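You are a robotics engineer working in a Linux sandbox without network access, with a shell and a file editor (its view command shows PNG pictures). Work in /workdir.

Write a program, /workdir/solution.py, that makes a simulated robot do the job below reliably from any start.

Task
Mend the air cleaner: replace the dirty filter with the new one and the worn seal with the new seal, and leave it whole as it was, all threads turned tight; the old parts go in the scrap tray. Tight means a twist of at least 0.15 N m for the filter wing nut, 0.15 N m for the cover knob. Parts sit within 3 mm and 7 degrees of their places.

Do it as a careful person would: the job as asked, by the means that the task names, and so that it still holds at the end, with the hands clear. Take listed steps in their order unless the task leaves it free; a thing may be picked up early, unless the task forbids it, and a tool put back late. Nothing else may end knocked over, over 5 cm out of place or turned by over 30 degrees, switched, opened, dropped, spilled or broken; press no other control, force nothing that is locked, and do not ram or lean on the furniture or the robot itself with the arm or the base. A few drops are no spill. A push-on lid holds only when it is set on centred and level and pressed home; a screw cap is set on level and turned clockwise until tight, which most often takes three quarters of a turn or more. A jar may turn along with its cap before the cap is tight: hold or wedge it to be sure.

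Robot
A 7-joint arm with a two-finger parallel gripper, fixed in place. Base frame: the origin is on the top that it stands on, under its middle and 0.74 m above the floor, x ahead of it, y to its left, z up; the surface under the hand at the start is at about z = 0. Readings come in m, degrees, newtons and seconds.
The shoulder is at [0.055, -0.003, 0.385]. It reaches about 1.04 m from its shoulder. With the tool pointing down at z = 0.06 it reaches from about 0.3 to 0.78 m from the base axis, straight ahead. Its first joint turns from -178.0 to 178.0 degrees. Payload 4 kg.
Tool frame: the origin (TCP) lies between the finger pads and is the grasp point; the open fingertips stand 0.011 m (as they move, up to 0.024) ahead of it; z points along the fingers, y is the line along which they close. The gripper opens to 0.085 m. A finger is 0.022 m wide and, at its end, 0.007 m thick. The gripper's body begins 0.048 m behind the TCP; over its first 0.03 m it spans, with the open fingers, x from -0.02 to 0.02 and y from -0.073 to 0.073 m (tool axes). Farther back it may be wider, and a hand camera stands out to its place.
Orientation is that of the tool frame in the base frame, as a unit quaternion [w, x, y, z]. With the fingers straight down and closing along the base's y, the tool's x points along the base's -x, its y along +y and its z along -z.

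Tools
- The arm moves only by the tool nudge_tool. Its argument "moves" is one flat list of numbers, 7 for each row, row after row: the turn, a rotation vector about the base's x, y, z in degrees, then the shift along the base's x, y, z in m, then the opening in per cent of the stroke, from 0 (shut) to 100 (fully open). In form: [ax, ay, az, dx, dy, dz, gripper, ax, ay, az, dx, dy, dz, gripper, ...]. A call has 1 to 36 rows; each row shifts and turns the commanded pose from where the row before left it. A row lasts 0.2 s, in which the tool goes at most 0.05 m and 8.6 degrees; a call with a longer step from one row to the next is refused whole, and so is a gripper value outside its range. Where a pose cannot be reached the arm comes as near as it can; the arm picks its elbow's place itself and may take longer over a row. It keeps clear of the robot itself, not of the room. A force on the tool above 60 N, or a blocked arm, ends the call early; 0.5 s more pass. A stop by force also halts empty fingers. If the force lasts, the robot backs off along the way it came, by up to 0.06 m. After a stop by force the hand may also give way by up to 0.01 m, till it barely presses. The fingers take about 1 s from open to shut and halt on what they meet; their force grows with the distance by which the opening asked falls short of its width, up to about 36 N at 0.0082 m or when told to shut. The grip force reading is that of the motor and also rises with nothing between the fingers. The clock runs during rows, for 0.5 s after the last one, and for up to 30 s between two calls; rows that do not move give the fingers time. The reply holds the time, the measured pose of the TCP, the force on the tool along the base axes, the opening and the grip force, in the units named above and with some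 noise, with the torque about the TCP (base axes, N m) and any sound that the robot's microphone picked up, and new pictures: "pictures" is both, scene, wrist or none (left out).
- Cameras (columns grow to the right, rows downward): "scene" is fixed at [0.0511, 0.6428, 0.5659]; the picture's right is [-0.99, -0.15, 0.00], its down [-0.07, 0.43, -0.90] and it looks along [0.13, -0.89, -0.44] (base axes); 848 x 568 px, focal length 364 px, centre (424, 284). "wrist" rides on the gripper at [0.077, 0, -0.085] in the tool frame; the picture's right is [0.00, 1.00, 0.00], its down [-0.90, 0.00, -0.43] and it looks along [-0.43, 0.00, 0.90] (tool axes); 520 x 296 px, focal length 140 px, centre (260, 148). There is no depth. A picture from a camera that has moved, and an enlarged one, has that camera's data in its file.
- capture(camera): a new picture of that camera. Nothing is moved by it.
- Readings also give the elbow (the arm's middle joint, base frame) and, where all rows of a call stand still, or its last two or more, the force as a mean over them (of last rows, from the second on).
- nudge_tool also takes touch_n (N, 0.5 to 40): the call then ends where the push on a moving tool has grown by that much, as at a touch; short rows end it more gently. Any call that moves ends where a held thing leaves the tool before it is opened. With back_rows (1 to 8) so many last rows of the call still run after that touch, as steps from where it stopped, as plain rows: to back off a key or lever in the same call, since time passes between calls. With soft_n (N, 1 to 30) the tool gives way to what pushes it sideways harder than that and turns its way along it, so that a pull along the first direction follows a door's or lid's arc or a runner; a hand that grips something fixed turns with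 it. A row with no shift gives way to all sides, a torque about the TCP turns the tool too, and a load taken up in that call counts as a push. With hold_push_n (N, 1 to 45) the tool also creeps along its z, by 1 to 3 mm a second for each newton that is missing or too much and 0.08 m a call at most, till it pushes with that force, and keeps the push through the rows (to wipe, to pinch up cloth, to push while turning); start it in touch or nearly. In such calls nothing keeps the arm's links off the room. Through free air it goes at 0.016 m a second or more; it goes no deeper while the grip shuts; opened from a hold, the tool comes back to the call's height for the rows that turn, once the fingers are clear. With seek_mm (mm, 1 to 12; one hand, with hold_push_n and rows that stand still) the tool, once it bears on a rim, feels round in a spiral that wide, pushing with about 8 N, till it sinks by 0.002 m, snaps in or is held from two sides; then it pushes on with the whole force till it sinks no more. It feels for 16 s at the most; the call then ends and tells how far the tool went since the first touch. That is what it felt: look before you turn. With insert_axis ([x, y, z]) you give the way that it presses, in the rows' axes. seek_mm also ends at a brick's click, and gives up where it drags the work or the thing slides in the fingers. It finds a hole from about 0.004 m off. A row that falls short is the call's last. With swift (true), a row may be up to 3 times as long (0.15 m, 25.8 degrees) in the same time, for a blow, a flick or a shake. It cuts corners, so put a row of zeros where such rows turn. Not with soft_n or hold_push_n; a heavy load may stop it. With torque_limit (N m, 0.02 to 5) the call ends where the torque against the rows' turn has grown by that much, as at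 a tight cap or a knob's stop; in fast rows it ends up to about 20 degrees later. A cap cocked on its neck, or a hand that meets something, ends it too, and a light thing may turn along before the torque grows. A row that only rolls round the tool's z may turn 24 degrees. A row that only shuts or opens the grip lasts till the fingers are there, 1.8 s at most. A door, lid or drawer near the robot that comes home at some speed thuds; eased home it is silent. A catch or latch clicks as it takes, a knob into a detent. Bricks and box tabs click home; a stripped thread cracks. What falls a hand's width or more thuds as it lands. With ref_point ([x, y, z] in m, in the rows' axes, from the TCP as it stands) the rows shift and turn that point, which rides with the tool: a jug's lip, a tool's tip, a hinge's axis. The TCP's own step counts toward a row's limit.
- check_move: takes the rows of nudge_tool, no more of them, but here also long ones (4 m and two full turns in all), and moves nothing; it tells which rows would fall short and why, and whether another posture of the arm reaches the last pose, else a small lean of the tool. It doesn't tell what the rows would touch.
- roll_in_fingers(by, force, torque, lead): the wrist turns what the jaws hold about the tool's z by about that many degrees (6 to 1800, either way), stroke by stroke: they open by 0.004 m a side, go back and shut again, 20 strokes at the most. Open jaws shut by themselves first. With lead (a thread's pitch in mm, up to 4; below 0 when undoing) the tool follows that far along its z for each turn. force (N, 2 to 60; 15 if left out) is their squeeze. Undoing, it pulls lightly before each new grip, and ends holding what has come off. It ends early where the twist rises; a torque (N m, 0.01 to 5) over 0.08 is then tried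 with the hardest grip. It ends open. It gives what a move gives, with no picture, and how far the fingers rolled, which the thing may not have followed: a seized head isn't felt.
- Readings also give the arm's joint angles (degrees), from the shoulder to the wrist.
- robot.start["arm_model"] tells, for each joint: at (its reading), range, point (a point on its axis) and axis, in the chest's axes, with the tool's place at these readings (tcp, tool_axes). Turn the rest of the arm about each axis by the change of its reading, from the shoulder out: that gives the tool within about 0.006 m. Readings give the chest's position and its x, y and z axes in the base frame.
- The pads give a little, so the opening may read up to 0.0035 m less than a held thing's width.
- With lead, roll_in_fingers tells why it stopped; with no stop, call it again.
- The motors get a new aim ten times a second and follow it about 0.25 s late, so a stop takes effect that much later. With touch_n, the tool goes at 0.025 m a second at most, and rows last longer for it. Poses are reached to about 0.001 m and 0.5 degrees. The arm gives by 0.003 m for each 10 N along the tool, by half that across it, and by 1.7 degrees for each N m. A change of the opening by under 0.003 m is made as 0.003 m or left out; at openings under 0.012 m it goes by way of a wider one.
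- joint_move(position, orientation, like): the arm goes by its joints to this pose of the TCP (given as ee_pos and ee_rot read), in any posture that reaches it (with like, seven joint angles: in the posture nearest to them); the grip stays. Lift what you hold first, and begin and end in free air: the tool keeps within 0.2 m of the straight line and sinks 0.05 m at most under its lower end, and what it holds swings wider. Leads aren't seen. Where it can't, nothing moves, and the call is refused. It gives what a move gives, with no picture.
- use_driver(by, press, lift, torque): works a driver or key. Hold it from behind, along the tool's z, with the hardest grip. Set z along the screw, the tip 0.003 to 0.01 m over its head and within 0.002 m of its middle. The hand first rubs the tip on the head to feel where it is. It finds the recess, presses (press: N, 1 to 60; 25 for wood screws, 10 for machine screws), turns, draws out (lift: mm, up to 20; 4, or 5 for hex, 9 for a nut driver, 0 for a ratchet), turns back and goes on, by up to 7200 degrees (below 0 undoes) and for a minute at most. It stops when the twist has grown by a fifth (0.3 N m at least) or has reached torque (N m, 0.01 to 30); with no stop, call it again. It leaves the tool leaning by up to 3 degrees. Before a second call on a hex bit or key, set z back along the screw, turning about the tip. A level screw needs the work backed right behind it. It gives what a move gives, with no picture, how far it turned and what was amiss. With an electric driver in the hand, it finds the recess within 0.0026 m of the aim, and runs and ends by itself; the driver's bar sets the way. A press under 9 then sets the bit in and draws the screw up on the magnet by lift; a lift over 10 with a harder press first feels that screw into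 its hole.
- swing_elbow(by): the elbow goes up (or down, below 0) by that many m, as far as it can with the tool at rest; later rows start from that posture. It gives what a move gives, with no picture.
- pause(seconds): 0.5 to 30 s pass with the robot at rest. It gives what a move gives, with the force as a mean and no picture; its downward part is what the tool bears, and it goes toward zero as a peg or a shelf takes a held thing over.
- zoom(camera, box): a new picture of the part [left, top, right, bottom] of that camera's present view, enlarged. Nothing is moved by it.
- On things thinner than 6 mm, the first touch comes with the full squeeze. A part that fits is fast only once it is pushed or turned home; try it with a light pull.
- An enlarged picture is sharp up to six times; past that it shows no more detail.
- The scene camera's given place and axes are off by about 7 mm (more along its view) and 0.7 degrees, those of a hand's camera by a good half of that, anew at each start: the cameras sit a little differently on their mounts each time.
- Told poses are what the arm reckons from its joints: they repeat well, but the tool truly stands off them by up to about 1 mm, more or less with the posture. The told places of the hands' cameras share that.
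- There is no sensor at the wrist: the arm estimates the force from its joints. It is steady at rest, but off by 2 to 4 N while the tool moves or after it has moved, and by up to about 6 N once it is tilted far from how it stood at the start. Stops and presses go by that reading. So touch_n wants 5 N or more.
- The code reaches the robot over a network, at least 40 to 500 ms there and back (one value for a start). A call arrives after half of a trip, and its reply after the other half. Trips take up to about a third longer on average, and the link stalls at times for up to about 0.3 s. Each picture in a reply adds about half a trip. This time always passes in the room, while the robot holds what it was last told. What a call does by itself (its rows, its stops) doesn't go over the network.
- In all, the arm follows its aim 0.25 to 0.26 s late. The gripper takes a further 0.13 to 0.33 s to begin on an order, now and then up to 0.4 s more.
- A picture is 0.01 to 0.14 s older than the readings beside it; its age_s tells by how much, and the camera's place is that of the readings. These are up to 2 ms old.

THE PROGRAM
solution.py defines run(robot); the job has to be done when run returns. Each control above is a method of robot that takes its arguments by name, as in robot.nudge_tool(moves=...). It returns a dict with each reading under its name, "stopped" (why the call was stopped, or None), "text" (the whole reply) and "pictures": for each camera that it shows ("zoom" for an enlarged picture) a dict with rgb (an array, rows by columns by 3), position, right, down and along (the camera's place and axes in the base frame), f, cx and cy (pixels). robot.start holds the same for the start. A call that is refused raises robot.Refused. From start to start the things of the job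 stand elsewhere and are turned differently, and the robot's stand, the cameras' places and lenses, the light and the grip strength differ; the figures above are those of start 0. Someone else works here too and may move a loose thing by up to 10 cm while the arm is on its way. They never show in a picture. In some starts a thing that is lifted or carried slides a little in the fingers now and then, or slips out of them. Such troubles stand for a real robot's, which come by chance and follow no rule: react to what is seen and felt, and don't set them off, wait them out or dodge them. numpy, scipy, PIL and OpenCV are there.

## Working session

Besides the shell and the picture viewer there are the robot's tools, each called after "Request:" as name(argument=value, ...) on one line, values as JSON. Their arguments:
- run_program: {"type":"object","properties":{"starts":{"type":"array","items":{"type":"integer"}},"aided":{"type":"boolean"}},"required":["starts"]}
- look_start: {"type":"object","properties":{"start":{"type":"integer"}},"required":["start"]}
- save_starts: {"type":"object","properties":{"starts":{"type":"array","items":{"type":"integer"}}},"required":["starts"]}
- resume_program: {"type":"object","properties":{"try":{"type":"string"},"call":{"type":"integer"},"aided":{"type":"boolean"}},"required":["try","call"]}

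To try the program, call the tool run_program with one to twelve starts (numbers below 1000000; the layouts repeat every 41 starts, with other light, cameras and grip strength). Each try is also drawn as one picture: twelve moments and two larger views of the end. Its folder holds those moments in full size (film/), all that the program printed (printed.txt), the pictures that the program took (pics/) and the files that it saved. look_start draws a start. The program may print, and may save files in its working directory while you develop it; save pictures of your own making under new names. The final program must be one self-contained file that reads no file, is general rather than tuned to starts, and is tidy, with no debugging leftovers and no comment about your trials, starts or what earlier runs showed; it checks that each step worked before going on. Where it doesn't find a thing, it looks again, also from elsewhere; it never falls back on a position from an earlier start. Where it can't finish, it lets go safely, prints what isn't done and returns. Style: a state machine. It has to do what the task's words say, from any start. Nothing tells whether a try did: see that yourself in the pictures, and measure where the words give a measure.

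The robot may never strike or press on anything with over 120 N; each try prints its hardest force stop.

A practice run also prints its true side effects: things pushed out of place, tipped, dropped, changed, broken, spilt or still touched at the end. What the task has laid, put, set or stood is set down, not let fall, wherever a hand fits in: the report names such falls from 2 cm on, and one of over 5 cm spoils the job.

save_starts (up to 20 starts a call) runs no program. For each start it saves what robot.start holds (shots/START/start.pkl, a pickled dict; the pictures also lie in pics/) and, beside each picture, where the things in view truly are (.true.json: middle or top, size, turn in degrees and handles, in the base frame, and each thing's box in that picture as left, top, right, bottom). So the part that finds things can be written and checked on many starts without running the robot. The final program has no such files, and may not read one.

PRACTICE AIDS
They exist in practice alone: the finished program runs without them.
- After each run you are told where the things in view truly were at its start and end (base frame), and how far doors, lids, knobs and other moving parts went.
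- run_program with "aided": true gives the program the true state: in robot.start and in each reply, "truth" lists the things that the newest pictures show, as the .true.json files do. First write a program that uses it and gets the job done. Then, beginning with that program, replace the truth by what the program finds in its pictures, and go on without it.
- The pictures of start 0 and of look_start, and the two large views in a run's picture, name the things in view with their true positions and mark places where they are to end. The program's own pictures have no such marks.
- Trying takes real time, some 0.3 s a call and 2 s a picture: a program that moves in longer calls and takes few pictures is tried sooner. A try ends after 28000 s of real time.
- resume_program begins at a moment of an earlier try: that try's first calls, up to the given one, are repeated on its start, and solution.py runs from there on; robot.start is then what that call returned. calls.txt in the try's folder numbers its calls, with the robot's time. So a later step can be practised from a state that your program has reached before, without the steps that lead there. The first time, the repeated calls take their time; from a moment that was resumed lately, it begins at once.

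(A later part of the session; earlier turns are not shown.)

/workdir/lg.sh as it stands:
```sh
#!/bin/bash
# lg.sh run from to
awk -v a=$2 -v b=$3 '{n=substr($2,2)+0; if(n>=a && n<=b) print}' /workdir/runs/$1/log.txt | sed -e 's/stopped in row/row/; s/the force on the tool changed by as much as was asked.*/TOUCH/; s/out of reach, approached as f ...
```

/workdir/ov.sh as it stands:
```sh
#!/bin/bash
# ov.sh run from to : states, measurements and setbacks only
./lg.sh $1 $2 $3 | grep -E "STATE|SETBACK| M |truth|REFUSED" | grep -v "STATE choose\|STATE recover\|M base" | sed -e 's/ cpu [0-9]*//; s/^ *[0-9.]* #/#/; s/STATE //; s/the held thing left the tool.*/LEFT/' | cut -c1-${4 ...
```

```bash
cd /workdir; sed -n 1,440p src/f_job.py
```

```text
# ---------------------------------------------------------------------------------------------
# The job
# ---------------------------------------------------------------------------------------------

class Goal(Enum):
    ASIDE = "set aside"
    TRAY = "put in the scrap tray"
    STUD = "fitted"


class State(Enum):
    SURVEY = auto()         # map the bench and find the things
    CHOOSE = auto()         # pick the state that brings the present step on
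    LOOK_AHEAD = auto()     # see where the part is to go, while the hand is empty
    UNSCREW = auto()
    LIFT_OFF = auto()       # draw a part off the stud
    PICK_UP = auto()        # take an upright part from the bench
    SET_DOWN = auto()
    FIT = auto()            # put a part on the stud
    PRESS = auto()
    TIGHTEN = auto()
    CHECK = auto()          # look whether the part is where it belongs
    RECOVER = auto()        # after a setback
    FIND = auto()           # look for a part that fell or was moved
    RESCUE = auto()         # take a part that lies tipped, perched or hemmed in
    TIP_UP = auto()         # push a lying nut back on to its foot
    LAY_ASIDE = auto()      # put it on a free place, as upright as can be
    WITHDRAW = auto()
    DONE = auto()


STEPS = ((KNOB, Goal.ASIDE), (COVER, Goal.ASIDE), (NUT, Goal.ASIDE),
         (DIRTY_FILTER, Goal.TRAY), (WORN_SEAL, Goal.TRAY),
         (NEW_SEAL, Goal.STUD), (NEW_FILTER, Goal.STUD), (NUT, Goal.STUD), (COVER, Goal.STUD), (KNOB, Goal.STUD))

PATIENCE = 24           # setbacks and rescues that the whole job may have
PASSING_HEIGHT = 0.165  # clear over the cleaner; the empty hand travels no lower
CARRY_HEIGHT = 0.05     # clear over the tray; a load travels this low wherever there is room
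LEANS = (-35, 55)       # how far the hand can lean close over the bench
TIGHT = 0.28            # N m: the 0.15 asked for, and the error of the reading
GIVE = 1.7              # degrees that the arm gives for each N m
PRESS_OPENING = 0.02
# How the edge of the shut fingers goes to tip the nut up: (distance before the rim it turns over, height).
TIPPING_PATH = ((0.034, 0.012), (0.009, 0.012), (0.006, 0.0143), (0.003, 0.0155), (0.0, 0.016), (-0.008, 0.016))


def righting_lean(grip):
    """The lean of the hand that holds a part most nearly upright, with the tool at `grip` on it."""
    return math.degrees(math.atan2(grip.R[2, 0], -grip.R[2, 2]))


class Job:
    def __init__(self, robot):
        self.arm, self.bench = Arm(robot), Bench()
        self.steps = list(STEPS)
        self.patience, self.trouble = PATIENCE, None
        self.setbacks = 0       # of the present step
        self.places = []        # where its part may go
        self.grip = None        # the tool's pose in the frame of the part that it holds
        self.held_width = 0.0
        self.last_place = None  # of a part that is lost
        self.wound = 0.0        # how far the part being tightened has been turned

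    @property
    def part(self):
        return self.steps[0][0]

    @property
    def goal(self):
        return self.steps[0][1]

    def run(self):
        state = State.SURVEY
        while state is not State.DONE:
            try:
                state = getattr(self, state.name.lower())()
            except (Setback, ValueError, cv2.error, self.arm.robot.Refused) as trouble:
                self.setbacks, self.patience, self.trouble = self.setbacks + 1, self.patience - 1, trouble
                state = (State.DONE if state is State.WITHDRAW else
                         State.RECOVER if self.patience > 0 else State.WITHDRAW)
        for part, goal in self.steps:
            print(f"Not done: the {part.name} is not {goal.value}.")
        print(f"Stopped by: {self.trouble}" if self.steps else "The air cleaner is mended.")

    def next_step(self):
        self.steps.pop(0)
        self.setbacks, self.wound = 0, 0.0
        return State.CHOOSE

    def lose(self, place):
        """Note that the part is no longer known to be anywhere."""
        if self.part in self.bench.stack:
            self.bench.stack.remove(self.part)
        self.bench.loose.pop(self.part, None)
        self.grip, self.last_place = None, at_height(place, 0)

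    # -- Getting about ------------------------------------------------------------------------

    def bulk(self):
        """Points on the hand and on what it holds, in the tool frame."""
        if self.grip is None:
            return hand_points(self.arm.opening)
        return np.vstack([hand_points(round(self.held_width + 0.015, 3)),
                          self.grip.inverse().apply(envelope(self.part))])

    def lowest(self, hand):
        """How far the hand and its load reach below the TCP."""
        return -(self.bulk() @ hand.R[2]).min()

    def floor_under(self, hand):
        """This tool pose at the least height at which the hand travels."""
        least = self.lowest(hand) + (PASSING_HEIGHT if self.grip is None else CARRY_HEIGHT)
        return Pose(at_height(hand.p, max(hand.p[2], least)), hand.R)

    def route(self, target):
        """Poses from over the present one to over the target, at heights that leave ample room."""
        start, points, solids = self.arm.aim, self.bulk(), self.bench.solids()
        knots, heights = swing(start, target, self.arm.roll), []
        for knot in knots:
            low = self.floor_under(knot if self.grip is None else Pose(at_height(knot.p, 0), knot.R))
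            options = []
            for lift in np.arange(0, 0.42 - min(low.p[2], 0.3), 0.02):
                cost = self.bench.awkwardness(low.moved(UP * lift), points, solids)
                options.append((cost + 4 * lift, low.p[2] + lift))
                if cost < 0.1:
                    break
            heights.append(min(options)[1])
        heights = ndimage.maximum_filter1d(heights, 3)
        heights[[0, -1]] = np.maximum(heights[[0, -1]], (start.p[2], target.p[2]))
        along = np.cumsum([0] + [apart(a.p, b.p) + 0.001 * abs(wrap(a.yaw - b.yaw))
                                 for a, b in zip(knots, knots[1:])])
        heights = (heights - abs(along - along[:, None])).max(1)
        return [Pose(at_height(knot.p, z), knot.R) for knot, z in zip(knots, heights)]

    def travel(self, target):
        arm = self.arm
        if apart(arm.aim.p, target.p) > 0.02 or np.linalg.norm(turn_between(arm.aim, target)) > 10:
            self.cross(target)
            if arm.wrist_reversed and lean_of(target) < 10 and self.grip is None:
                arm.reset_posture()
                self.cross(target)
            arm.raise_elbow()
        arm.settle(target)

    def cross(self, target):
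        first, *across = self.route(target)
        for knots in ([first], across, [self.floor_under(target)]):
            self.arm.glide(knots, FAST if self.grip is None else CARRY)

    def easiest(self, options):
        """Of (cost, tool pose) options the cheapest that the arm can get to."""
        ranked = sorted((option for option in options if option[0] < Bench.BLOCKED), key=lambda option: option[0])
        for _, hand in ranked[:3] + ranked[3:24:2]:
            knots = self.route(hand)
            if self.arm.can_follow(knots[:-1:len(knots) // 20 + 1] + [knots[-1], hand]):
                return hand
        raise Setback("no pose of the hand reaches the place")

    def grasps(self, grip, places, without, yaws=None):
        """(cost, tool pose) for each heading in which the tool can stand at `grip` over one of these places."""
        points, options = self.bulk(), []
        for place in places:
            solids = [solid for solid in self.bench.solids(without) if solid.top > place[2] + 0.005]
            heading = bearing(place)
            for turn in np.arange(-150, 151, 15) if yaws is None else wrap(yaws - heading):
                hand = Pose(place, rot_z(heading + turn)) @ grip
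                cost = max(self.bench.awkwardness(hand.moved(UP * lift), points, solids) for lift in (0, 0.05, 0.12))
                options.append((cost + (turn / 150) ** 2 + 0.1 * abs(wrap(hand.yaw - self.arm.aim.yaw)) / 180, hand))
        return options

    def square_to(self, pose):
        """The headings in which the pads lie flat on a part, or None if any will do."""
        return pose.yaw + np.arange(0, 360, self.part.period) if self.part.period else None

    def best_grip(self, source, without):
        """The grip that suits both taking the part from this place and leaving it where it is to go."""
        ends = ([source], without), (self.places, (self.part, PAN) if self.goal is Goal.STUD else (self.part,))
        best = None
        for rank, lean in enumerate(self.part.leans):
            grip = grip_on(self.part, lean)
            cost = 0.15 * rank + sum(min(cost for cost, _ in self.grasps(grip, *end)) for end in ends)
            if best is None or cost < best[0]:
                best = cost, grip
            if cost < 0.15 * (rank + 1):
                break
        return best[1]

    def peek(self, point, distance=0.0, slant=0):
        """Bring the camera over a point, if it can be with the hand leaning by about `slant`."""
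        points, solids, options = self.bulk(), self.bench.solids(), []
        for lean, turn in itertools.product((0, 15, 30, 45), range(-150, 151, 30)):
            axes = tool_axes(bearing(point) + turn, lean)
            height = max(PASSING_HEIGHT + self.lowest(Pose(point, axes)), distance)
            eye = axes @ (self.arm.seat.p - (0.01, 0, 0))
            sight = tool_axes(bearing(point) + turn, 0.6 * lean)[:, 2]
            hand = Pose(point + sight * (height + eye[2] - point[2]) / sight[2] - eye, axes)
            options.append((self.bench.awkwardness(hand, points, solids) + abs(lean - slant) / 30 + (turn / 150) ** 2,
                            hand))
        self.travel(self.easiest(options))

    # -- Finding things -----------------------------------------------------------------------

    def overview(self, angle, radius, lean):
        angle = np.clip(angle, -92, 92)
        self.travel(Pose(polar(angle, radius, SURVEY_HEIGHT), tool_axes(angle, lean)))
        return self.arm.look()

    def look_round(self, point):
        """Views of a point's wider surroundings from four sides, and from the scene camera."""
        angle, far = bearing(point), np.clip(apart(point, SHOULDER) + 0.05, 0.52, 0.62)
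        return [self.overview(*where) for where in ((angle, 0.36, 10), (angle - 30, 0.42, 15),
                                                    (angle, far, 28), (angle + 30, 0.42, 15))]

    def sweep(self):
        """Views of the whole bench."""
        side = 1 if bearing(self.arm.pose.p) > 0 else -1
        return [self.overview(side * angle, 0.45, 18) for angle in range(90, -91, -30)]

    def calibrate(self, spot):
        """Look at the cover from four sides to learn how the wrist camera sits."""
        views, heading = [], bearing(spot)
        self.peek(spot, 0.30)
        spot = measure_standing(self.arm.close_up(at_height(spot, 0.09), 0.12), COVER, spot, 0.05)[0].p
        for turn, back, height in ((0, 0, 0.30), (0, 0.11, 0.22), (-90, 0, 0.20), (90, 0, 0.20)):
            axes = tool_axes(heading + turn)
            self.travel(Pose(at_height(spot, height) - back * axes[:, 0], axes))
            views.append(self.arm.close_up(at_height(spot, 0.09), 0.075))
        seat, place, sure = calibrate_seat(views, self.arm.seat, spot)
        if sure < SURE:
            raise Setback("the cover does not look as it should")
        self.arm.seat, self.bench.stud = seat, at_height(place, 0)

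    def chart(self, views, scene):
        """Find the new parts and the tray in these views and map the rest.  True if all were found."""
        bench = self.bench
        bench.loose, bench.tray = {}, None
        for view in views:
            view.reseat(self.arm.seat)
        bench.chart_bare(views)
        scores = []
        for part in (NEW_SEAL, NEW_FILTER):
            place, score = bench.spot(part, views + [scene])
            bench.loose[part] = Pose(place)
            scores.append(score)
        bench.tray, score = tray_match([view.without(bench.solids()) for view in views],
                                       Grid((0.25, 0), (0.9, 1.05), 0.008))
        bench.chart_room(views)
        return min(scores) > 0.4 and score > 0.55

    def look_down_on(self, point):
        self.peek(point, 0.32)
        return [self.arm.close_up(point, 0.25)]

    def search(self, part, near, perches=()):
        """Yield ever less likely places of a part that is not where it was: on the bench, or on other things."""
        rejected = []
        for around, look in ((near, lambda: self.look_down_on(near)), (None, lambda: self.look_round(near)),
                             (None, self.sweep)):
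            grid, score = self.bench.likelihood(part, look(), around)
            for _ in range(3):
                for place in rejected:
                    score[grid.distance(place) < min(part.radius + 0.015, 0.04)] = -1
                place, best = grid.best(score)
                if best > 0.25:
                    yield place
                    rejected.append(place)
            if around is near:
                yield from (place for place in perches if apart(place, near) < 0.15)
        yield from (place for place in perches if apart(place, near) >= 0.15)

    def measure_stud(self, expected):
        """Measure where the cleaner stands, from where the hand is.  Returns the view, or None.

        Where it is expected, a rough likeness will do, as something may lie on it or sit askew.
        """
        bench = self.bench
        for within in (0.02, 0.004):
            view = self.arm.close_up(at_height(bench.stud, 0.06), 0.07)
            if COVER in bench.stack:
                pose, sure = measure_standing(view, COVER, at_height(bench.stud, COVER.seat), within)
            else:
                pose, sure = measure_standing(view, PAN, bench.stud, within)
            shift = apart(pose.p, bench.stud)
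            if sure < SURE:
                return view if expected and sure > SURE / 2 and shift < 0.008 else None
            bench.stud = at_height(pose.p, 0)
            if shift < 0.008:
                return view
            self.peek(bench.stud)
        return None

    def sight_stud(self):
        """Go and see exactly where the cleaner stands, following it if it was moved."""
        shown = COVER if COVER in self.bench.stack else PAN
        last = self.bench.stud
        for place in itertools.chain([last], self.search(shown, last)):
            self.bench.stud = place
            self.peek(place)
            view = self.measure_stud(place is last)
            if view:
                return view
        self.bench.stud = last
        raise Setback("the air cleaner is not to be found")

    def on_stud(self, view):
        """The pose of the part if this view shows it on the stud, seated or resting loosely."""
        part, stud = self.part, self.bench.stud
        places = [at_height(stud, level) for level in {part.seat, part.seat + part.free_run}]
        pose, sure = max((measure_standing(view, part, place, 0.004) for place in places),
                         key=lambda found: found[1] + 0.1 * (found[0].p[2] == part.seat))
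        if sure < SURE:
            pose, sure = measure_fallen(view, part, places, 0.004)
        return pose if sure > SURE and apart(pose.p, stud) < 0.006 and pose.tilt < 15 else None

    def sight_fitted(self):
        pose = self.on_stud(self.sight_stud())
        if pose is None:
            self.lose(self.bench.stud)
            raise Setback(f"the {self.part.name} is not to be seen on the cleaner")
        return pose

    def measure_loose(self, place):
        """Measure the part that stands near this place, from where the hand is."""
        part = self.part
        view = self.arm.close_up(place + UP * part.height / 2, part.radius + 0.03)
        return measure_standing(view.without(self.bench.parts((part,))), part, place, 0.025)

    def sight_fallen(self, place):
        """Go and see how the part lies near this place: its pose if one look is clear or two agree, else None."""
        part, found = self.part, []
        solids = [solid for solid in self.bench.solids((part,)) if solid.radius > part.radius]
        for lean in (0, 30, 15):
            self.peek(place, 0.15 + part.height, lean)
            levels = self.bench.supports(part, place)
            view = self.arm.close_up(at_height(place, np.mean(levels)), part.radius + 0.04)
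            pose, sure = measure_fallen(view, part, [at_height(place, level) for level in levels], 0.025, solids)
            middle = pose.apply(UP * part.height / 2)
            if sure > (0.62 if pose.tilt < 8 and part is not NUT else 0.8) and apart(middle, place) < 0.012:
                return pose
            for other_sure, other_middle, other in found:
                if np.linalg.norm(middle - other_middle) < 0.006 and max(sure, other_sure) > part.evidence:
                    return pose if sure > other_sure else other
            found.append((sure, middle, pose))
            best, middle, _ = max(found, key=lambda look: look[0])
            if best < (SURE / 2 if lean == 0 else SURE):
                break
            place = at_height(middle, 0)
        return None

    def sight_tray(self):
        bench = self.bench
        self.peek(bench.tray.p, 0.25)
        for attempt in range(3):
            views = [self.arm.look()] if attempt == 0 else self.look_round(bench.tray.p)
            views = [view.without(bench.solids((Goal.TRAY, DIRTY_FILTER, WORN_SEAL))) for view in views]
            pose, score = tray_match(views, Grid(bench.tray.p, 0.25, 0.004), bench.tray.p)
            if score > 0.55 and apart(pose.p, bench.tray.p) < 0.12:
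                bench.tray = pose
                return
        raise Setback("the scrap tray is not to be found")

    def holding(self):
        return self.grip is not None and self.arm.clasps and self.arm.width > self.held_width - SLIP

    def check_hold(self, fresh=False):
        """Make sure that the part is in the fingers, and note how it sits there."""
        part, expected = self.part, self.grip.inverse()
        view = self.arm.close_up(self.arm.pose.apply(expected.apply(UP * part.height * 0.7)), part.radius + 0.015)
        held, sure = measure_held(view, part, expected, fresh)
        if not self.holding() or sure < SURE / 2:
            raise Setback(f"the {part.name} does not sit in the fingers")
        if sure > SURE:
            axes = tool_axes(0, righting_lean(held.inverse()))
            self.grip = Pose(-axes @ held.p, axes)

    # -- Handling -----------------------------------------------------------------------------

    def held_at(self, place, yaw=None):
        """The tool pose that holds the part upright with its underside at this place."""
        return Pose(place, rot_z(self.arm.aim.yaw if yaw is None else yaw)) @ self.grip

    def underside(self):
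        return (self.arm.pose @ self.grip.inverse()).p

    def reach_down(self, hand, clear, slack=0.003):
        """Lower the open hand round a part, feeling its way from `clear` above the pose on."""
        self.arm.settle(hand.moved(UP * clear))
        if self.arm.feel(hand, 0.005) and self.arm.pose.p[2] > hand.p[2] + slack:
            raise Setback(f"the fingers are stopped on their way round the {self.part.name}")

    def close_on(self, grip, anyhow=False):
        arm, part = self.arm, self.part
        arm.grip(part.squeeze)
        if part is NEW_SEAL:
            arm.rest()
        if not arm.clasps or not (anyhow or abs(arm.width - part.grip_width) < 0.009):
            raise Setback(f"the fingers missed the {part.name}")
        self.grip, self.held_width = grip, arm.width

    def open_hand(self, spare=0.02):
        self.arm.grip(self.part.grip_width + spare + (0.01 if self.part is NUT else 0))
        self.grip = None

    def raised(self, height=PASSING_HEIGHT):
        """The tool pose straight above the present one at which nothing reaches below this height."""
        aim = self.arm.aim
        return aim.moved(UP * max(0, height + self.lowest(aim) - aim.p[2]))

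    def rise(self, height=PASSING_HEIGHT):
        """Go straight up as far as can be, and then out of a posture that leaves the joints no room."""
        with contextlib.suppress(Setback):
            self.arm.go(self.raised(height), CARRY)
        if self.arm.cramped:
            self.arm.reset_posture()

    def lifts_clear(self):
        """Lift what the hand holds, if that is not fast.  True if it came."""
        arm, bench = self.arm, self.bench
        if self.grip is None or not arm.clasps or self.part in bench.stack:
            return False
        return (self.holding() or apart(arm.pose.p, bench.stud) > 0.04) and not arm.feel(self.raised(), 0.005, 8)

    def stroke_middle(self):
        """The heading about which the hand has most room for half turns on the stud."""
        part, stud = self.part, self.bench.stud
        points, solids = hand_points(0.05), self.bench.solids((PAN,))

        def cost(turn):
            hands = [Pose(at_height(stud, part.seat), rot_z(bearing(stud) + turn + swing)) @ grip_on(part, 0)
                     for swing in range(-90, 91, 30)]
            return max(self.bench.awkwardness(hand, points, solids) for hand in hands) + (turn / 100) ** 2

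        return bearing(stud) + min(range(-60, 61, 15), key=cost)

    def take_thread(self, middle):
        """Grip the nut or the knob on the stud, at a heading within the strokes' range."""
        part, grip = self.part, grip_on(self.part, 0)
        self.open_hand()
```

```bash
cd /workdir; sed -n 441,870p src/f_job.py
```

```text
        pose = self.sight_fitted()
        yaw = middle if part is NUT else middle + (68 if self.goal is Goal.STUD else -68)
        hand = Pose(at_height(self.bench.stud, part.seat), rot_z(yaw + wrap(pose.yaw - yaw, part.period))) @ grip
        self.travel(Pose(at_height(hand.p, PASSING_HEIGHT + 0.025), hand.R))
        self.reach_down(hand, 0.025)
        self.close_on(grip)

    def wind(self, angle, level, pace=15, pull=0.0, **guard):
        """Roll the hand about the stud and follow the thread, from the part's underside at `level` on.

        A gripped part draws the hand towards the stud's true axis, which the next stroke then uses.
        """
        arm, bench, grip = self.arm, self.bench, self.grip or grip_on(self.part, 0)
        climb = self.part.lead * angle / 360 if self.grip else 0
        poses = [Pose(at_height(bench.stud, level + share * climb), rot_z(arm.aim.yaw + share * angle)) @ grip
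                 for share in np.linspace(0, 1, math.ceil(abs(angle) / pace) + 1)]
        if pull:
            poses += [poses[-1].moved(UP * pull * share) for share in (0.4, 0.8, 1)]
        stopped = arm.follow(poses, **guard)
        if self.grip and not stopped:
            bench.stud = bench.stud + 0.4 * at_height(arm.pose.p - arm.aim.p, 0)
        return stopped

    def comes_free(self, angle, level, pace=15):
        """Make a stroke, then pull lightly.  True if the thread does not hold the part."""
        before = self.arm.pose.p[2]
        self.wind(angle, level, pace, pull=0.003 + max(0, self.underside()[2] - level))
        return self.arm.pose.p[2] > before + self.part.lead * angle / 360 + 0.0018

    def snug(self):
        """Turn on bit by bit until the twist stands."""
        relaxed = self.arm.twist
        for _ in range(4):
            self.wind(-6, self.underside()[2], 3)
            if self.arm.twist - relaxed > TIGHT + 0.1:
                break

    def let_go(self):
        """Open the hand.  Returns the twist that it bore, told by the reading and by how it springs back."""
        arm = self.arm
        twist, yaw = arm.twist, arm.pose.yaw
        self.open_hand()
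        return (twist - arm.twist + wrap(yaw - arm.pose.yaw) / GIVE) / 2

    def rescue_grasps(self, without, anyhow=False):
        """Open the hand for the part as it lies; returns the (cost, tool pose) options that have room.

        They are square to the part and let the wrist turn it upright, or a quarter turn towards that;
        `anyhow` adds all that can just get hold of it.
        """
        part, pose = self.part, self.bench.loose[self.part]
        floor = max(0.0, pose.apply(np.vstack(whole(part).pieces))[:, 2].min())
        middle, width, offsets = pose.apply(waist(part)), part.grip_width, [(0, 0, 0)]
        yaws = (self.square_to(pose) if part is NUT else
                azimuth(pose.R[:, 2]) + np.array([0, 180]) if 25 < pose.tilt < 155 else None)
        mouth_up = pose.tilt > 120 and part in (COVER, NEW_FILTER)
        if mouth_up:
            middle = pose.apply(UP * 0.007)
        elif part is COVER and pose.tilt > 60:
            middle = pose.apply(UP * (COVER_SHOULDER + 0.018))
        if mouth_up and part is COVER:
            width, offsets = COVER_WALL, [(0, side * (part.radius - COVER_WALL / 2), 0) for side in (1, -1)]
        elif anyhow:
            yaws, offsets = None, [(ahead, 0, 0) for ahead in (0, -0.006)]
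        if part is NUT and anyhow:
            width = 2 * part.radius
        self.arm.grip(width + (0.012 if anyhow else 0.022))
        reach = round(middle[2] - floor, 3)
        low = max(0.0015, reach - 0.014) if pose.tilt > 25 else part.grip_level
        options = []
        for lean, offset in itertools.product((LEANS[0], -20, 0, 15, 30, 45, LEANS[1]), offsets):
            grip = pinch(width, low, reach + 0.008, lean).moved(offset)
            for cost, hand in self.grasps(grip, [at_height(middle, floor)], without, yaws):
                wanted = righting_lean(pose.inverse() @ hand)
                left = abs(wanted - np.clip(wanted, *LEANS)) - (100 if mouth_up else max(10, pose.tilt - 80))
                cost += min(6, (max(0, left) / 12) ** 2) + (lean / 60) ** 2 + abs(offset[0]) * 200
                options.append((cost, hand))
        return [option for option in options if option[0] < Bench.BLOCKED]

    def clear_way(self):
        """Put in steps that move aside the part which keeps the hand from the one wanted, and bring it back."""
        part, bench = self.part, self.bench
        for other in [*bench.loose, *bench.stack[-1:]]:
            if other is not part and self.rescue_grasps((part, other), anyhow=True):
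                home = (Goal.STUD if other in bench.stack and self.goal is Goal.STUD else
                        Goal.TRAY if other in (DIRTY_FILTER, WORN_SEAL) and bench.lies_in_tray(other) else None)
                self.steps[:0] = [(other, Goal.ASIDE)] + ([(part, Goal.ASIDE), (other, home)] if home else [])
                return State.RESCUE if other in bench.loose else State.CHOOSE
        raise Setback(f"there is no room to take the {part.name}")

    # -- The states ---------------------------------------------------------------------------

    def survey(self):
        arm, bench = self.arm, self.bench
        arm.grip(STROKE)
        arm.go(Pose(polar(np.clip(bearing(arm.aim.p), -90, 90), 0.45, SURVEY_HEIGHT), arm.aim.R), FAST)
        views = self.sweep() if self.setbacks else [self.overview(bearing(arm.aim.p), 0.4, 12)]
        scene = arm.look_from_scene()
        views += self.look_round(bench.spot(COVER, views + [scene])[0])
        spot, score = bench.spot(COVER, views)
        if score < 0.5:
            raise Setback("the air cleaner is not to be found")
        bench.stud = spot
        self.calibrate(at_height(spot, COVER.seat))
        if not self.chart(views, scene) and not self.chart(views + self.sweep(), arm.look_from_scene()):
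            raise Setback("the new parts and the tray are not all to be found")
        return State.CHOOSE

    def choose(self):
        bench = self.bench
        if not self.steps or self.patience <= 0:
            return State.WITHDRAW
        part, goal = self.steps[0]
        if part in bench.stack and goal is Goal.STUD:
            return State.TIGHTEN if part.lead else State.CHECK if part is NEW_SEAL else State.PRESS
        if part in bench.stack:
            return State.LOOK_AHEAD
        if part not in bench.loose:
            return State.FIND
        if (goal is Goal.ASIDE and bench.stands_free(part)) or (goal is Goal.TRAY and bench.lies_in_tray(part)):
            return self.next_step()
        return State.LOOK_AHEAD if bench.stands_free(part) else State.RESCUE

    def look_ahead(self):
        part, bench = self.part, self.bench
        if self.goal is Goal.STUD:
            self.sight_stud()
            self.places = [at_height(bench.stud, part.seat)]
        elif self.goal is Goal.TRAY:
            self.sight_tray()
            self.places = bench.tray_places(part)
        else:
            self.places = [self.free_place()]
        return State.PICK_UP if part in bench.loose else State.UNSCREW if part.lead else State.LIFT_OFF

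    def unscrew(self):
        arm, part, middle = self.arm, self.part, self.stroke_middle()
        self.take_thread(middle)
        level, stroke = part.seat, 90 - wrap(arm.aim.yaw - middle)
        for _ in range(22):
            if self.comes_free(stroke, level):
                return State.LIFT_OFF
            self.open_hand()
            level, stroke = min(level + part.lead * stroke / 360, part.seat + part.free_run + 0.001), 180
            self.wind(-stroke, level)
            self.close_on(grip_on(part, 0))
        raise Setback(f"the {part.name} does not come off")

    def lift_off(self):
        arm, part, bench = self.arm, self.part, self.bench
        if self.grip is None:
            self.open_hand()
            level = max(part.seat, self.sight_fitted().p[2] - 0.004)
            seat = at_height(bench.stud, level)
            grip = self.best_grip(seat, (PAN,))
            hand = self.easiest(self.grasps(grip, [seat], (PAN,)))
            self.travel(Pose(at_height(hand.p, PASSING_HEIGHT + self.lowest(hand)), hand.R))
            self.reach_down(hand, part.height - part.grip_level + 0.008)
            self.close_on(grip)
        start, load = arm.aim, arm.load
        freed, clear = (self.held_at(at_height(bench.stud, z)) for z in (self.underside()[2] + 0.025, PASSING_HEIGHT))
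        if arm.feel(freed, 0.002, 40 if part.squeeze else 8) or arm.load > load + 8 or arm.feel(clear, 0.005, 10):
            arm.feel(start, SLOW)
            raise Setback(f"the {part.name} catches on the stud")
        bench.stack.remove(part)
        if not self.holding():
            raise Setback(f"the {part.name} did not come with the fingers")
        return State.SET_DOWN

    def pick_up(self):
        arm, part, bench = self.arm, self.part, self.bench
        self.open_hand(0.025)
        for _ in range(3):
            pose = bench.loose[part]
            grip = self.best_grip(pose.p, (part,))
            options = self.grasps(grip, [pose.p], (part,), self.square_to(pose))
            if min(cost for cost, _ in options) >= Bench.BLOCKED or self.setbacks % 4 == 3:
                return State.RESCUE
            hand = self.easiest(options)
            self.travel(hand.moved(UP * (part.height - part.grip_level + 0.05)))
            found, sure = self.measure_loose(at_height(pose.p, 0))
            if sure < SURE:
                break
            bench.loose[part] = found
            turn = wrap(found.yaw - hand.yaw, part.period) if part.period else 0
            if apart(found.p, pose.p) < 0.012 and abs(turn) < 25:
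                self.reach_down(Pose(found.p, rot_z(hand.yaw + turn)) @ grip, part.height - part.grip_level + 0.008)
                self.close_on(grip)
                del bench.loose[part]
                arm.go(arm.aim.moved(UP * 0.02), GENTLE)
                self.check_hold(fresh=True)
                return State.FIT if self.goal is Goal.STUD else State.SET_DOWN
        raise Setback(f"the {part.name} is not where it was")

    def free_place(self):
        """A place on the bench for the part, which has just been seen to be free."""
        bench, part, rejected = self.bench, self.part, []
        for _ in range(5):
            place = bench.parking(part, bench.stud, rejected)[0]
            self.peek(place)
            view = self.arm.look().without(bench.solids())
            patch = Grid(place, part.radius + 0.03, 0.004)
            pixels, inside = view.project(patch.points()), patch.distance(place) < part.radius + 0.03
            if sample(view.bench_top(), pixels)[inside].sum() > 0.9 * sample(view.clear, pixels)[inside].sum():
                return place
            rejected.append(place)
        raise Setback(f"there is no room for the {part.name}")

    def set_down(self):
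        arm, part = self.arm, self.part
        hand = self.easiest(self.grasps(self.grip, self.places, (part,)))
        place = (hand @ self.grip.inverse()).p
        self.travel(hand.moved(UP * 0.04))
        self.check_hold()
        arm.settle(self.held_at(place + UP * 0.03))
        if not arm.feel(self.held_at(place + UP * 0.004), 0.004):
            arm.go(self.held_at(place - UP * 0.0015), CREEP, touch_n=5)
        if self.underside()[2] > place[2] + 0.006:
            raise Setback(f"something is in the way of the {part.name}")
        self.open_hand(0.014)
        self.bench.loose[part] = Pose(place, rot_z(arm.aim.yaw))
        arm.go(arm.aim.moved(UP * (part.height - part.grip_level + 0.05)), CARRY)
        return State.CHECK

    def fit(self):
        arm, part, bench = self.arm, self.part, self.bench
        seat = at_height(bench.stud, part.seat)
        yaw = self.stroke_middle() + 90 if part.lead else self.easiest(self.grasps(self.grip, [seat], (PAN,))).yaw
        self.travel(self.held_at(at_height(seat, PASSING_HEIGHT), yaw))
        self.check_hold()
        arm.settle(self.held_at(at_height(seat, STUD_TIP + 0.004)))
        rest = seat + UP * part.free_run
        slack = 0.008 if part is NEW_SEAL else 0.0015 if part.lead else 0.003
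        for _ in range(2):
            if not arm.feel(self.held_at(rest + UP * 0.003), SLOW) and part is not NEW_SEAL:
                arm.feel(self.held_at(rest - UP * 0.003), CREEP, 5)
            if self.underside()[2] < rest[2] + slack or part is NEW_SEAL:
                break
            arm.seek()
            rest = at_height(self.underside(), rest[2])
        if self.underside()[2] > rest[2] + max(slack, 0.004):
            raise Setback(f"the {part.name} does not go on")
        if part.lead:
            bench.stud = at_height(self.underside(), 0)
            if (self.comes_free(-180, self.underside()[2] - 0.001, 7.5)
                    and not arm.feel(arm.aim.moved(UP * 0.01), 0.002, 8)):
                raise Setback(f"the thread of the {part.name} does not take")
            self.wound = 180
        bench.stack.append(part)
        self.open_hand(0.02 if part.lead else 0.014)
        if part.lead:
            self.wind(180, part.seat)
            self.close_on(grip_on(part, 0))
        return State.CHOOSE

    def press(self):
        """Push the filter or the cover home with the fingertips; the filter takes the seal with it, level."""
        arm, part = self.arm, self.part
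        self.rise()
        if self.setbacks:
            self.sight_fitted()
        tips = Pose(at_height(self.bench.stud, part.seat + part.height + fingertip(PRESS_OPENING)),
                    tool_axes(self.stroke_middle()))
        self.travel(Pose(at_height(tips.p, PASSING_HEIGHT + self.lowest(tips)), tips.R))
        arm.grip(PRESS_OPENING)
        arm.settle(tips.moved(UP * (part.free_run + 0.01)))
        for depth in (0.004, 0.009, 0.013, 0.017) if part.free_run else (0.003,):
            arm.go(tips.moved(-UP * depth), CREEP)
            height = arm.pose.p[2] - tips.p[2]
            arm.let_up(tips.moved(UP * (max(height, 0) + 0.003)))
            if height < 0.001:
                break
        if abs(height) > 0.0015:
            raise Setback(f"the {part.name} does not go home")
        return State.CHECK

    def tighten(self):
        arm, part, middle = self.arm, self.part, self.stroke_middle()
        if self.grip is None:
            self.take_thread(middle)
        thread = 360 * part.free_run / part.lead
        for _ in range(24):
            before = wrap(arm.aim.yaw - middle)
            pace = 15 if 0 < self.wound < thread - 540 else 7.5
            if self.wind(-before - 90, part.seat + 0.0003, pace, torque_limit=TIGHT):
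                self.snug()
            after = wrap(arm.aim.yaw - middle)
            self.wound += before - after
            if self.let_go() > TIGHT:
                if self.wound < 0.6 * thread:
                    raise Setback(f"the {part.name} binds before it is down")
                return State.CHECK
            self.wind(180 if after < -75 else 0, part.seat)
            self.close_on(grip_on(part, 0))
        raise Setback(f"the {part.name} does not get tight")

    def check(self):
        part, bench = self.part, self.bench
        if self.goal is Goal.STUD:
            self.rise()
            self.sight_fitted()
            return self.next_step()
        pose, sure = self.measure_loose(bench.loose[part].p)
        if sure < SURE:
            raise Setback(f"the {part.name} is not where it was set down")
        bench.loose[part] = pose
        if self.goal is Goal.TRAY:
            self.sight_tray()
        return State.CHOOSE

    def recover(self):
        arm, part, bench = self.arm, self.part, self.bench
        if bench.tray is None:
            return State.SURVEY
        if self.lifts_clear():
            return State.LAY_ASIDE
        if self.grip is not None and not (self.holding() and part in bench.stack):
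            self.lose(self.underside())
        elif part in bench.loose:
            self.lose(bench.loose[part].p)
        self.open_hand(0.03)
        self.rise()
        if part in bench.stack and self.goal is Goal.STUD and self.setbacks % 3 == 0:
            again = [(NEW_SEAL, Goal.ASIDE), (NEW_SEAL, Goal.STUD)] if part is NEW_FILTER else []
            self.steps[:0] = [(part, Goal.ASIDE), *again]
        return State.CHOOSE

    def find(self):
        part, bench, near = self.part, self.bench, self.last_place
        perches = [at_height(pose.p, 0) for pose in bench.loose.values()]
        places = self.search(part, near, perches)
        if apart(near, bench.stud) < PAN.radius:
            self.peek(bench.stud)
            if self.on_stud(self.arm.close_up(at_height(bench.stud, 0.06), 0.07)):
                bench.stack.append(part)
                return State.CHOOSE
            places = itertools.chain([bench.stud], places)
        for place in places:
            pose = None
            with contextlib.suppress(Setback):
                pose = self.sight_fallen(place)
            if pose is None:
                continue
            if pose.tilt < 8 and apart(pose.p, bench.stud) < 0.004:
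                bench.stack.append(part)
            else:
                bench.loose[part] = pose
            return State.CHOOSE
        self.patience -= PATIENCE // 4
        raise Setback(f"the {part.name} is not to be found")

    def rescue(self):
        arm, part, bench = self.arm, self.part, self.bench
        self.setbacks, self.patience = self.setbacks + 1, self.patience - 1
        pose = bench.loose[part]
        if part is NUT and pose.tilt > 60:
            if all(solid.beside(pose.p) > 0.045 for solid in bench.solids((part,))):
                return State.TIP_UP
            # Lying in a tight place, it is moved as if it stood, with the pads flat on its wings.
            middle, floor = pose.apply(waist(part)), pose.apply(np.vstack(part.pieces))[:, 2].min()
            pose = bench.loose[part] = Pose(at_height(middle, floor), rot_z(azimuth(pose.R[:, 0])))
        options = self.rescue_grasps((part,)) or self.rescue_grasps((part,), anyhow=True)
        if not options:
            return self.clear_way()
        hand = self.easiest(options)
        self.travel(hand.moved(UP * (part.height + 0.02)))
        self.reach_down(hand, part.height + 0.01, 0.008)
        self.close_on(pose.inverse() @ arm.pose, anyhow=True)
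        if arm.feel(arm.aim.moved(UP * 0.03), SLOW, 10):
            self.open_hand()
            raise Setback(f"the {part.name} is stuck")
        del bench.loose[part]
        return State.LAY_ASIDE

    def tip_up(self):
        arm, pose = self.arm, self.bench.loose[NUT]
        across = np.cross(pose.R[:, 0], UP)
        yaw = azimuth(across if across @ pose.R[:, 2] > 0 else -across)
        # A nut that rests on its wings first rolls back on to its side.
        rim = at_height(pose.p, 0) - rot_z(yaw)[:, 0] * 0.0002 * max(0, pose.tilt - 90)
        path = [rim + rot_z(yaw) @ (ahead + PAD_HALF_WIDTH, 0, z + fingertip(0)) for ahead, z in TIPPING_PATH]
        arm.grip(0)
        hand = self.easiest(self.grasps(Pose(UP * path[0][2], tool_axes(0)), [at_height(path[0], 0)], (NUT,),
                                        yaw + np.array([0, 180])))
        self.travel(hand.moved(UP * 0.03))
        self.reach_down(hand, 0.015)
        arm.settle(hand)
        self.lose(pose.p)
        arm.glide([Pose(point, hand.R) for point in path[1:]], 0.0015)
        self.rise()
        self.open_hand()
        return State.CHOOSE

    def lay_aside(self):
        arm, part = self.arm, self.part
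        places = self.bench.parking(part, arm.pose.p)
        hand = Pose(np.zeros(3), tool_axes(0, np.clip(righting_lean(self.grip), *LEANS)))
        middle = (hand @ self.grip.inverse()).apply(UP * part.height / 2)
        hand = self.easiest(self.grasps(hand.moved(at_height(-middle, self.lowest(hand))), places, (part,)))
        self.travel(hand.moved(UP * 0.035))
        arm.feel(hand.moved(-UP * 0.012), 0.002)
        arm.grip(self.held_width + 0.02)
        self.lose((hand @ self.grip.inverse()).apply(UP * part.height / 2))
        arm.go(arm.aim.moved(-0.04 * arm.aim.R[:, 2]), GENTLE)
        self.rise()
        return State.CHOOSE

    def withdraw(self):
        arm = self.arm
        if self.lifts_clear():
            try:
                self.lay_aside()
            except (Setback, arm.robot.Refused):
                with contextlib.suppress(Setback):
                    arm.feel(Pose(at_height(arm.aim.p, 0), arm.aim.R), SLOW)
        if self.steps:
            arm.grip(min(arm.width + 0.02, STROKE))
        self.grip = None
        self.rise(0.3)
        return State.DONE


def run(robot):
    Job(robot).run()
```

```bash
cd /workdir; cat dev/wrap.py; cat dev/many.py; cat dev/off.py; ls runs/054_start232 | head -30
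```

```text
# ============================ development wrapper (not in the final program) ============================
import os, time, pickle, traceback
np.set_printoptions(precision=4, suppress=True, linewidth=220)
_LOG = open("log.txt", "w"); _S = dict(t=0, n=0, k=0, job=None, truth={})
def _log(*a):
    print("%6.1f #%d" % (_S["t"], _S["n"]), *a, file=_LOG, flush=True)
_NAMES = {"knob": "cover knob", "cover": "air cleaner cover", "wing nut": "filter wing nut", "dirty filter": "dirty filter", "worn seal": "worn seal", "new seal": "new seal", "new filter": "new filter", "base": "air cleaner base"}
def _mm(p): return "[" + " ".join("%.1f" % (v * 1e3) for v in p) + "]"
class _Spy:
    def __init__(s, r):
        s.r = r; s.start = dict(r.start); s.Refused = r.Refused; _S["t"] = r.start.get("time", 0)
        if "wrist" not in s.start.get("pictures", {}): s.start["pictures"] = r.capture(camera="wrist")["pictures"]
    def __getattr__(s, name):
        def call(**k):
            _S["n"] += 1
            try: rep = (name == "nudge_tool" and _forced(s, k)) or getattr(s.r, name)(**k)
            except s.r.Refused as e:
                _S["n"] -= 0; _log("  REFUSED", name, e); raise
            _S["t"] = rep.get("time", _S["t"])
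            for t in rep.get("truth", []): _S["truth"][t["name"]] = t
            if "ee_pos" in rep and name != "check_move" and name != "capture":
                w, *xyz = rep["ee_rot"]; P = Pose(np.array(rep["ee_pos"]), Rotation.from_quat([*xyz, w]).as_matrix())
                opts = {a: b for a, b in k.items() if a != "moves"}
                extra = [a[:30] for a in rep if "reach" in a]
                _log("  .", name[:5], len(k.get("moves", [])) // 7, opts or "", _mm(P.p), "yaw %.1f lean %.1f" % (P.yaw, lean_of(P)),
                     "F", [round(f, 1) for f in rep["force"]], "T", rep["torque"][2], "w %.1f ff %.0f" % (rep["width"] * 1e3, rep["finger_force"]), "j3567", *[int(rep["joint angles"][k]) for k in (2, 4, 5, 6)],
                     (rep["stopped"] or "")[:110], *extra, rep.get("sound", ""), *[a + ":" + str(b)[:80] for a, b in rep.items() if "sound" in a or "heard" in a])
                if "seek_mm" in k or "left the tool" in (rep["stopped"] or ""): _log("   text", rep["text"][:900].replace("\n", " | "))
            elif name == "check_move" and "would fall short" in rep: _log("  . check", str(rep["would fall short"])[:160])
            return rep
        return call
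def _shot(view, part, pose, text):
    im = view.rgb[..., ::-1].clip(0, 255).astype(np.uint8).copy()
    m = view.clear < .5; im[m] = im[m] // 2 + np.uint8([50, 0, 0])
    for u in view.project(pose.apply(outline(view, part, pose)[0])):
        cv2.circle(im, tuple(int(x) for x in np.clip((u - .5) * 16, -1e6, 1e6)), 12, (0, 255, 0), -1, cv2.LINE_AA, 4)
    cv2.putText(im, text, (3, 14), 0, .45, (0, 255, 255), 1, cv2.LINE_AA)
    cv2.imwrite("m%04d_%d.jpg" % (_S["n"], _S["k"] % 10), im); _S["k"] += 1
_ms, _mh, _tm = measure_standing, measure_held, tray_match
def measure_standing(view, part, near, within):
    pose, sure = _ms(view, part, near, within); _dump("stand", view, part, near=near, within=within)
    txt = "%s %s d%s yaw %.0f sure %.2f" % (part.name, _mm(pose.p), _mm((pose.p - near)[:2]), pose.yaw, sure)
    t = _S["truth"].get(_NAMES[part.name])
    if t and "centre" in t: txt += " TRUE %s tilt %s" % (_mm(np.array(t["centre"]) - pose.p - UP * (part.height if part is not PAN else .137) / 2), t.get("tilt"))
    _log(" M", txt); _shot(view, part, pose, "#%d " % _S["n"] + txt); return pose, sure
def _dump(kind, view, part, **k):
    pickle.dump(dict(rgb=view.rgb.round().astype(np.uint8), clear=view.clear.astype(np.uint8), focal=view.focal, centre=view.centre, hand=(view.hand.p, view.hand.R), camera=(view.camera.p, view.camera.R), width=view.width, part=part.name,
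        truth=_S["truth"].get(_NAMES[part.name]), **k), open("%s_%d_%d.pkl" % (kind, _S["n"], _S["k"] % 10), "wb"))
def measure_held(view, part, expected, fresh):
    pose, sure = _mh(view, part, expected, fresh); _dump("held", view, part, expected=(expected.p, expected.R), fresh=fresh)
    txt = "held %s d%s pitch %.1f sure %.2f" % (part.name, _mm(pose.p - expected.p), np.degrees(np.cross(expected.R[:, 2], pose.R[:, 2])[1]), sure)
    t = _S["truth"].get(_NAMES[part.name])
    if t and "centre" in t: txt += " TRUE %s tilt %s" % (_mm(view.hand.inverse().apply(np.array(t["centre"])) - expected.apply(UP * part.height / 2)), t.get("tilt"))
    _log(" M", txt); _shot(view, part, view.hand @ pose, "#%d " % _S["n"] + txt); return pose, sure
_mf = measure_fallen
def measure_fallen(view, part, places, within, solids=()):
    global measure_standing
    keep, measure_standing = measure_standing, _ms
    try: pose, sure = _mf(view, part, places, within, solids)
    finally: measure_standing = keep
    mid = pose.apply(UP * part.height / 2)
    txt = "fallen %s mid %s tilt %.0f sure %.2f levels %s" % (part.name, _mm(mid), pose.tilt, sure, _mm([p[2] for p in places]))
    t = _S["truth"].get(_NAMES[part.name])
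    if t and "centre" in t: txt += " TRUE %s tilt %s" % (_mm(np.array(t["centre"]) - mid), t.get("tilt"))
    _log(" M", txt); _shot(view, whole(part), pose, "#%d " % _S["n"] + txt)
    pickle.dump(dict(rgb=view.rgb.astype(np.float16), focal=view.focal, centre=view.centre, hand=(view.hand.p, view.hand.R), camera=(view.camera.p, view.camera.R), width=view.width, part=part.name, places=places, truth=t), open("fallen_%d.pkl" % _S["n"], "wb"))
    return pose, sure
def tray_match(views, grid, last=None):
    pose, sc = _tm(views, grid, last); _log(" M tray", _mm(pose.p), "yaw %.0f score %.2f" % (pose.yaw, sc)); return pose, sc
def _hook(cls, name, after):
    f = getattr(cls, name)
    def g(self, *a, **k):
        r = f(self, *a, **k); after(self, r, *a, **k); return r
    setattr(cls, name, g)
def _likely(s, r, part, views, *a):
    grid, sc = r; sc = sc.copy(); out = []
    for _ in range(3):
        p, b = grid.best(sc); out.append("%s %.2f" % (_mm(p[:2]), b)); sc[grid.distance(p) < min(part.radius + 0.015, 0.04)] = -1
    t = _S["truth"].get(_NAMES[part.name], {})
    _log(" M spot", part.name, *out, "TRUE", t.get("centre"))
    if s.tray is not None: cv2.imwrite("s%04d.jpg" % _S["n"], views[0].rgb[..., ::-1].astype(np.uint8))
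_hook(Bench, "likelihood", _likely)
_hook(Job, "calibrate", lambda s, r, *a: _log(" M seat", s.arm.seat.p, _mm(s.bench.stud)))
_hook(Bench, "chart_bare", lambda s, r, *a: _log(" M plate", s.plate_yaw, "TRUE", _S["truth"].get("air cleaner base", {}).get("yaw", 0) % 180))
_hook(Job, "let_go", lambda s, r, *a: _log(" M twist %.2f wound %.0f" % (r, s.wound)))
_hook(Job, "easiest", lambda s, r, o: _log(" P", _mm(r.p), "rel %.0f lean %.0f cost %.2f" % (wrap(r.yaw - bearing(r.p)), lean_of(r), min(c for c, h in o if h is r))))
def _save(job, path):
    b = job.bench; f = lambda q: (q.p, q.R)
    pickle.dump(dict(stud=b.stud, plate_yaw=b.plate_yaw, tray=f(b.tray), loose={p.name: f(q) for p, q in b.loose.items()}, stack=[p.name for p in b.stack], seat=f(job.arm.seat),
        steps=[(p.name, g.name) for p, g in job.steps], n=_S["n"], opening=job.arm.opening, grip=job.grip and f(job.grip), held=job.held_width, wound=job.wound,
        last=job.last_place, places=job.places, aim=f(job.arm.aim), setbacks=job.setbacks, maps=_S.get("maps", os.path.abspath("maps.npz"))), open(path, "wb"))
def _load(robot, path):
    job = Job(_Spy(robot)); d = pickle.load(open(path, "rb")); P = {p.name: p for p, _ in STEPS}; b = job.bench
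    _S["maps"] = os.path.dirname(path) + "/maps.npz" if os.path.exists(os.path.dirname(path) + "/maps.npz") else d["maps"]; m = np.load(_S["maps"])
    b.stud, b.plate_yaw, b.tray = d["stud"], d["plate_yaw"], Pose(*d["tray"]); b.loose = {P[n]: Pose(*v) for n, v in d["loose"].items()}
    b.stack = [P[n] for n in d["stack"]]; b.bare = m["bare"]; b.room = m["room"].astype(float); job.arm.seat = Pose(*d["seat"]); job.steps = [(P[p], Goal[g]) for p, g in d["steps"]]
    job.places = d.get("places", []); job.arm.opening, job.grip, job.held_width, job.wound, job.last_place, job.arm.aim = d["opening"], d["grip"] and Pose(*d["grip"]), d["held"], d["wound"], d["last"], Pose(*d["aim"])
    _S["n"] = d["n"]; _S["job"] = job; return job
def _state(name):
    f = getattr(Job, name)
    def g(self):
        _log("STATE", name, self.part.name if self.steps else "", "cpu %.0f" % time.process_time()); _S["state"] = name; _S["k_state"] = 0
        if name == "choose":
            if "maps" not in _S and not os.path.exists("maps.npz"): np.savez_compressed("maps.npz", bare=self.bench.bare, room=self.bench.room.astype(np.float16))
            _save(self, "state_%d.pkl" % _S["n"])
        try: return f(self)
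        except Exception as e:
            _log("SETBACK", name, type(e).__name__, str(e)[:200])
            print("SETBACK t%.0f #%d" % (_S["t"], _S["n"]), name, self.part.name if self.steps else "", "-", str(e).replace("stopped in row", "r")[:44])
            if not isinstance(e, Setback): _log(traceback.format_exc())
            if _S["truth"] and self.steps and name != "recover":
                self.arm.robot.capture(camera="scene"); t = _S["truth"].get(_NAMES[self.part.name], {})
                _log("   truth", t.get("centre"), t.get("tilt"), t.get("foot_top_z"), "stud", self.bench.stud)
            raise
    setattr(Job, name, g)
for _s in State:
    if _s is not State.DONE: _state(_s.name.lower())
def run(robot):
    if RESUME: job = _load(robot, RESUME); Job.survey = lambda s: State.CHOOSE
    else: job = _S["job"] = Job(_Spy(robot))
    if NDROPS: random_drops(robot, *NDROPS)
    _report(job)
def _report(job):
    import io
    buf = io.StringIO()
    try:
        with contextlib.redirect_stdout(buf): job.run()
    except Exception: print(traceback.format_exc()[-600:])
    lines = buf.getvalue().splitlines(); sb = [l for l in lines if l.startswith("SETBACK")]
    print("\n".join([l[8:] for l in sb[:6]] + ([] if len(sb) <= 6 else ["... %d setbacks" % len(sb)]) + [l for l in lines if l.startswith("Not done")][:1] + lines[-1:]))
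Part.__repr__ = lambda s: s.name
NDROPS = ()
DROPS = []   # (part name, goal name, state, nth moving call with a load in that state, row)
def _forced(s, k):
    job = _S["job"]
    if not DROPS or job is None or job.grip is None or not job.steps or len(k["moves"]) < 21: return None
    for d in DROPS:
        if d[:3] == (job.part.name, job.goal.name, _S["state"]):
            _S["k_state"] += 1
            if _S["k_state"] < d[3]: return None
            DROPS.remove(d); rows = np.array(k["moves"]).reshape(-1, 7); r = min(d[4], len(rows) - 2); rows = rows[:r + 4]; shut = rows[0, 6]
            rows[r:, 6] = min(100, (job.held_width + 0.015) / STROKE * 100)
            s.r.nudge_tool(moves=rows.ravel().tolist()); rep = dict(s.r.nudge_tool(moves=[0] * 6 + [shut])); _S["n"] += 1
            rep["stopped"] = "FORCED DROP: the held thing left the tool"; return rep
def random_drops(robot, count, salt=0, only=None):
    rng = np.random.default_rng(int(robot.start["pictures"]["scene"]["rgb"].sum()) + salt)
    pool = []
    for part, goal in STEPS:
        if only and part.name not in only: continue
        pool += [(part.name, goal.name, "fit", rng.integers(1, 5), rng.integers(1, 14))] if goal is Goal.STUD else [
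            (part.name, goal.name, "set_down", rng.integers(1, 4), rng.integers(1, 14)) if rng.random() < .7 else (part.name, goal.name, "lift_off", 2, rng.integers(8, 26))]
    for k in rng.permutation(len(pool))[:count]: DROPS.append(pool[k])
UNTIL = 0
_hook(Job, "next_step", lambda s, r: s.steps.clear() if len(s.steps) <= UNTIL else None)
PATIENCE = 80
NDROPS = (1,)
MANY = {"wing nut": 5, "knob": 3, "new filter": 2, "cover": 2, "new seal": 1}
def random_drops(robot, count):
    rng = np.random.default_rng(int(robot.start["pictures"]["scene"]["rgb"].sum()))
    for name, n in MANY.items():
        for _ in range(n): DROPS.append((name, "STUD", "fit", 2, rng.integers(1, 16)))
_find = Job.find
def _find_once(self):
    try: return _find(self)
    except Setback as e:
        if "not to be found" in str(e): self.patience -= 30
        raise
Job.find = _find_once
def _report(job):
    import io
    buf = io.StringIO()
    try:
        with contextlib.redirect_stdout(buf): job.run()
    except Exception: print(traceback.format_exc()[-600:])
    lines = buf.getvalue().splitlines(); sb = [l for l in lines if l.startswith("SETBACK") and "FORCED" not in l]
    print("\n".join([l[8:] for l in sb[:6]] + ["%d other setbacks, %d drops left" % (len(sb), len(DROPS))] + [l for l in lines if l.startswith("Not done")][:1] + lines[-1:]))
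import sys, os, types, pickle, numpy as np
os.chdir("/tmp"); sys.path.insert(0, "/workdir")
import importlib.util
src = "".join(open("/workdir/src/%s.py" % n).read() for n in ("a_base", "b_parts", "c_vision", "d_bench", "e_arm", "f_job")) + open("/workdir/dev/wrap.py").read()
S = types.ModuleType("S"); sys.modules["S"] = S; exec(compile(src, "S", "exec"), S.__dict__)
def job_at(run, n, start=2):
    class R:
        Refused = type("Refused", (Exception,), {})
        start = pickle.load(open("/workdir/shots/2/start.pkl", "rb"))
    return S._load(R(), f"/workdir/runs/{run}/state_{n}.pkl")
def view_of(d):
    v = S.View(dict(rgb=d["rgb"].astype(np.float32), f=d["focal"], cx=d["centre"][0], cy=d["centre"][1], right=d["camera"][1][:, 0], down=d["camera"][1][:, 1], along=d["camera"][1][:, 2], position=d["camera"][0]))
    v.rgb = d["rgb"].astype(np.float32); v.hand, v.width = S.Pose(*d["hand"]), d["width"]
    v.reseat(v.hand.inverse() @ S.Pose(*d["camera"]))
    if "clear" in d: v.clear = d["clear"].astype(np.float32)
    return v
PARTS = {p.name: p for p in [p for p, _ in S.STEPS] + [S.PAN]}
calls.txt
fallen_1000.pkl
fallen_1005.pkl
fallen_1009.pkl
fallen_1039.pkl
fallen_1070.pkl
fallen_1075.pkl
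fallen_1105.pkl
fallen_1138.pkl
fallen_1173.pkl
fallen_1178.pkl
fallen_1207.pkl
fallen_1238.pkl
fallen_1242.pkl
fallen_1246.pkl
fallen_1279.pkl
fallen_1309.pkl
fallen_1344.pkl
fallen_1384.pkl
fallen_1388.pkl
fallen_1418.pkl
fallen_1449.pkl
fallen_1453.pkl
fallen_1484.pkl
fallen_1516.pkl
fallen_1520.pkl
fallen_1552.pkl
fallen_1580.pkl
fallen_1585.pkl
fallen_1588.pkl
```

```bash
cd /workdir; ./ov.sh 054_start232 0 5000 | wc -l;  ./ov.sh 054_start232 0 5000 | grep -n "SETBACK" | head -50
```

```text
513
61:#308 SETBACK fit Setback the fingers have lost their hold
81:#377 SETBACK fit Setback the fingers have lost their hold
131:#665 SETBACK lay_aside Setback oorr as the arm can
245:#1369 SETBACK lay_aside Setback oorr as the arm can
```

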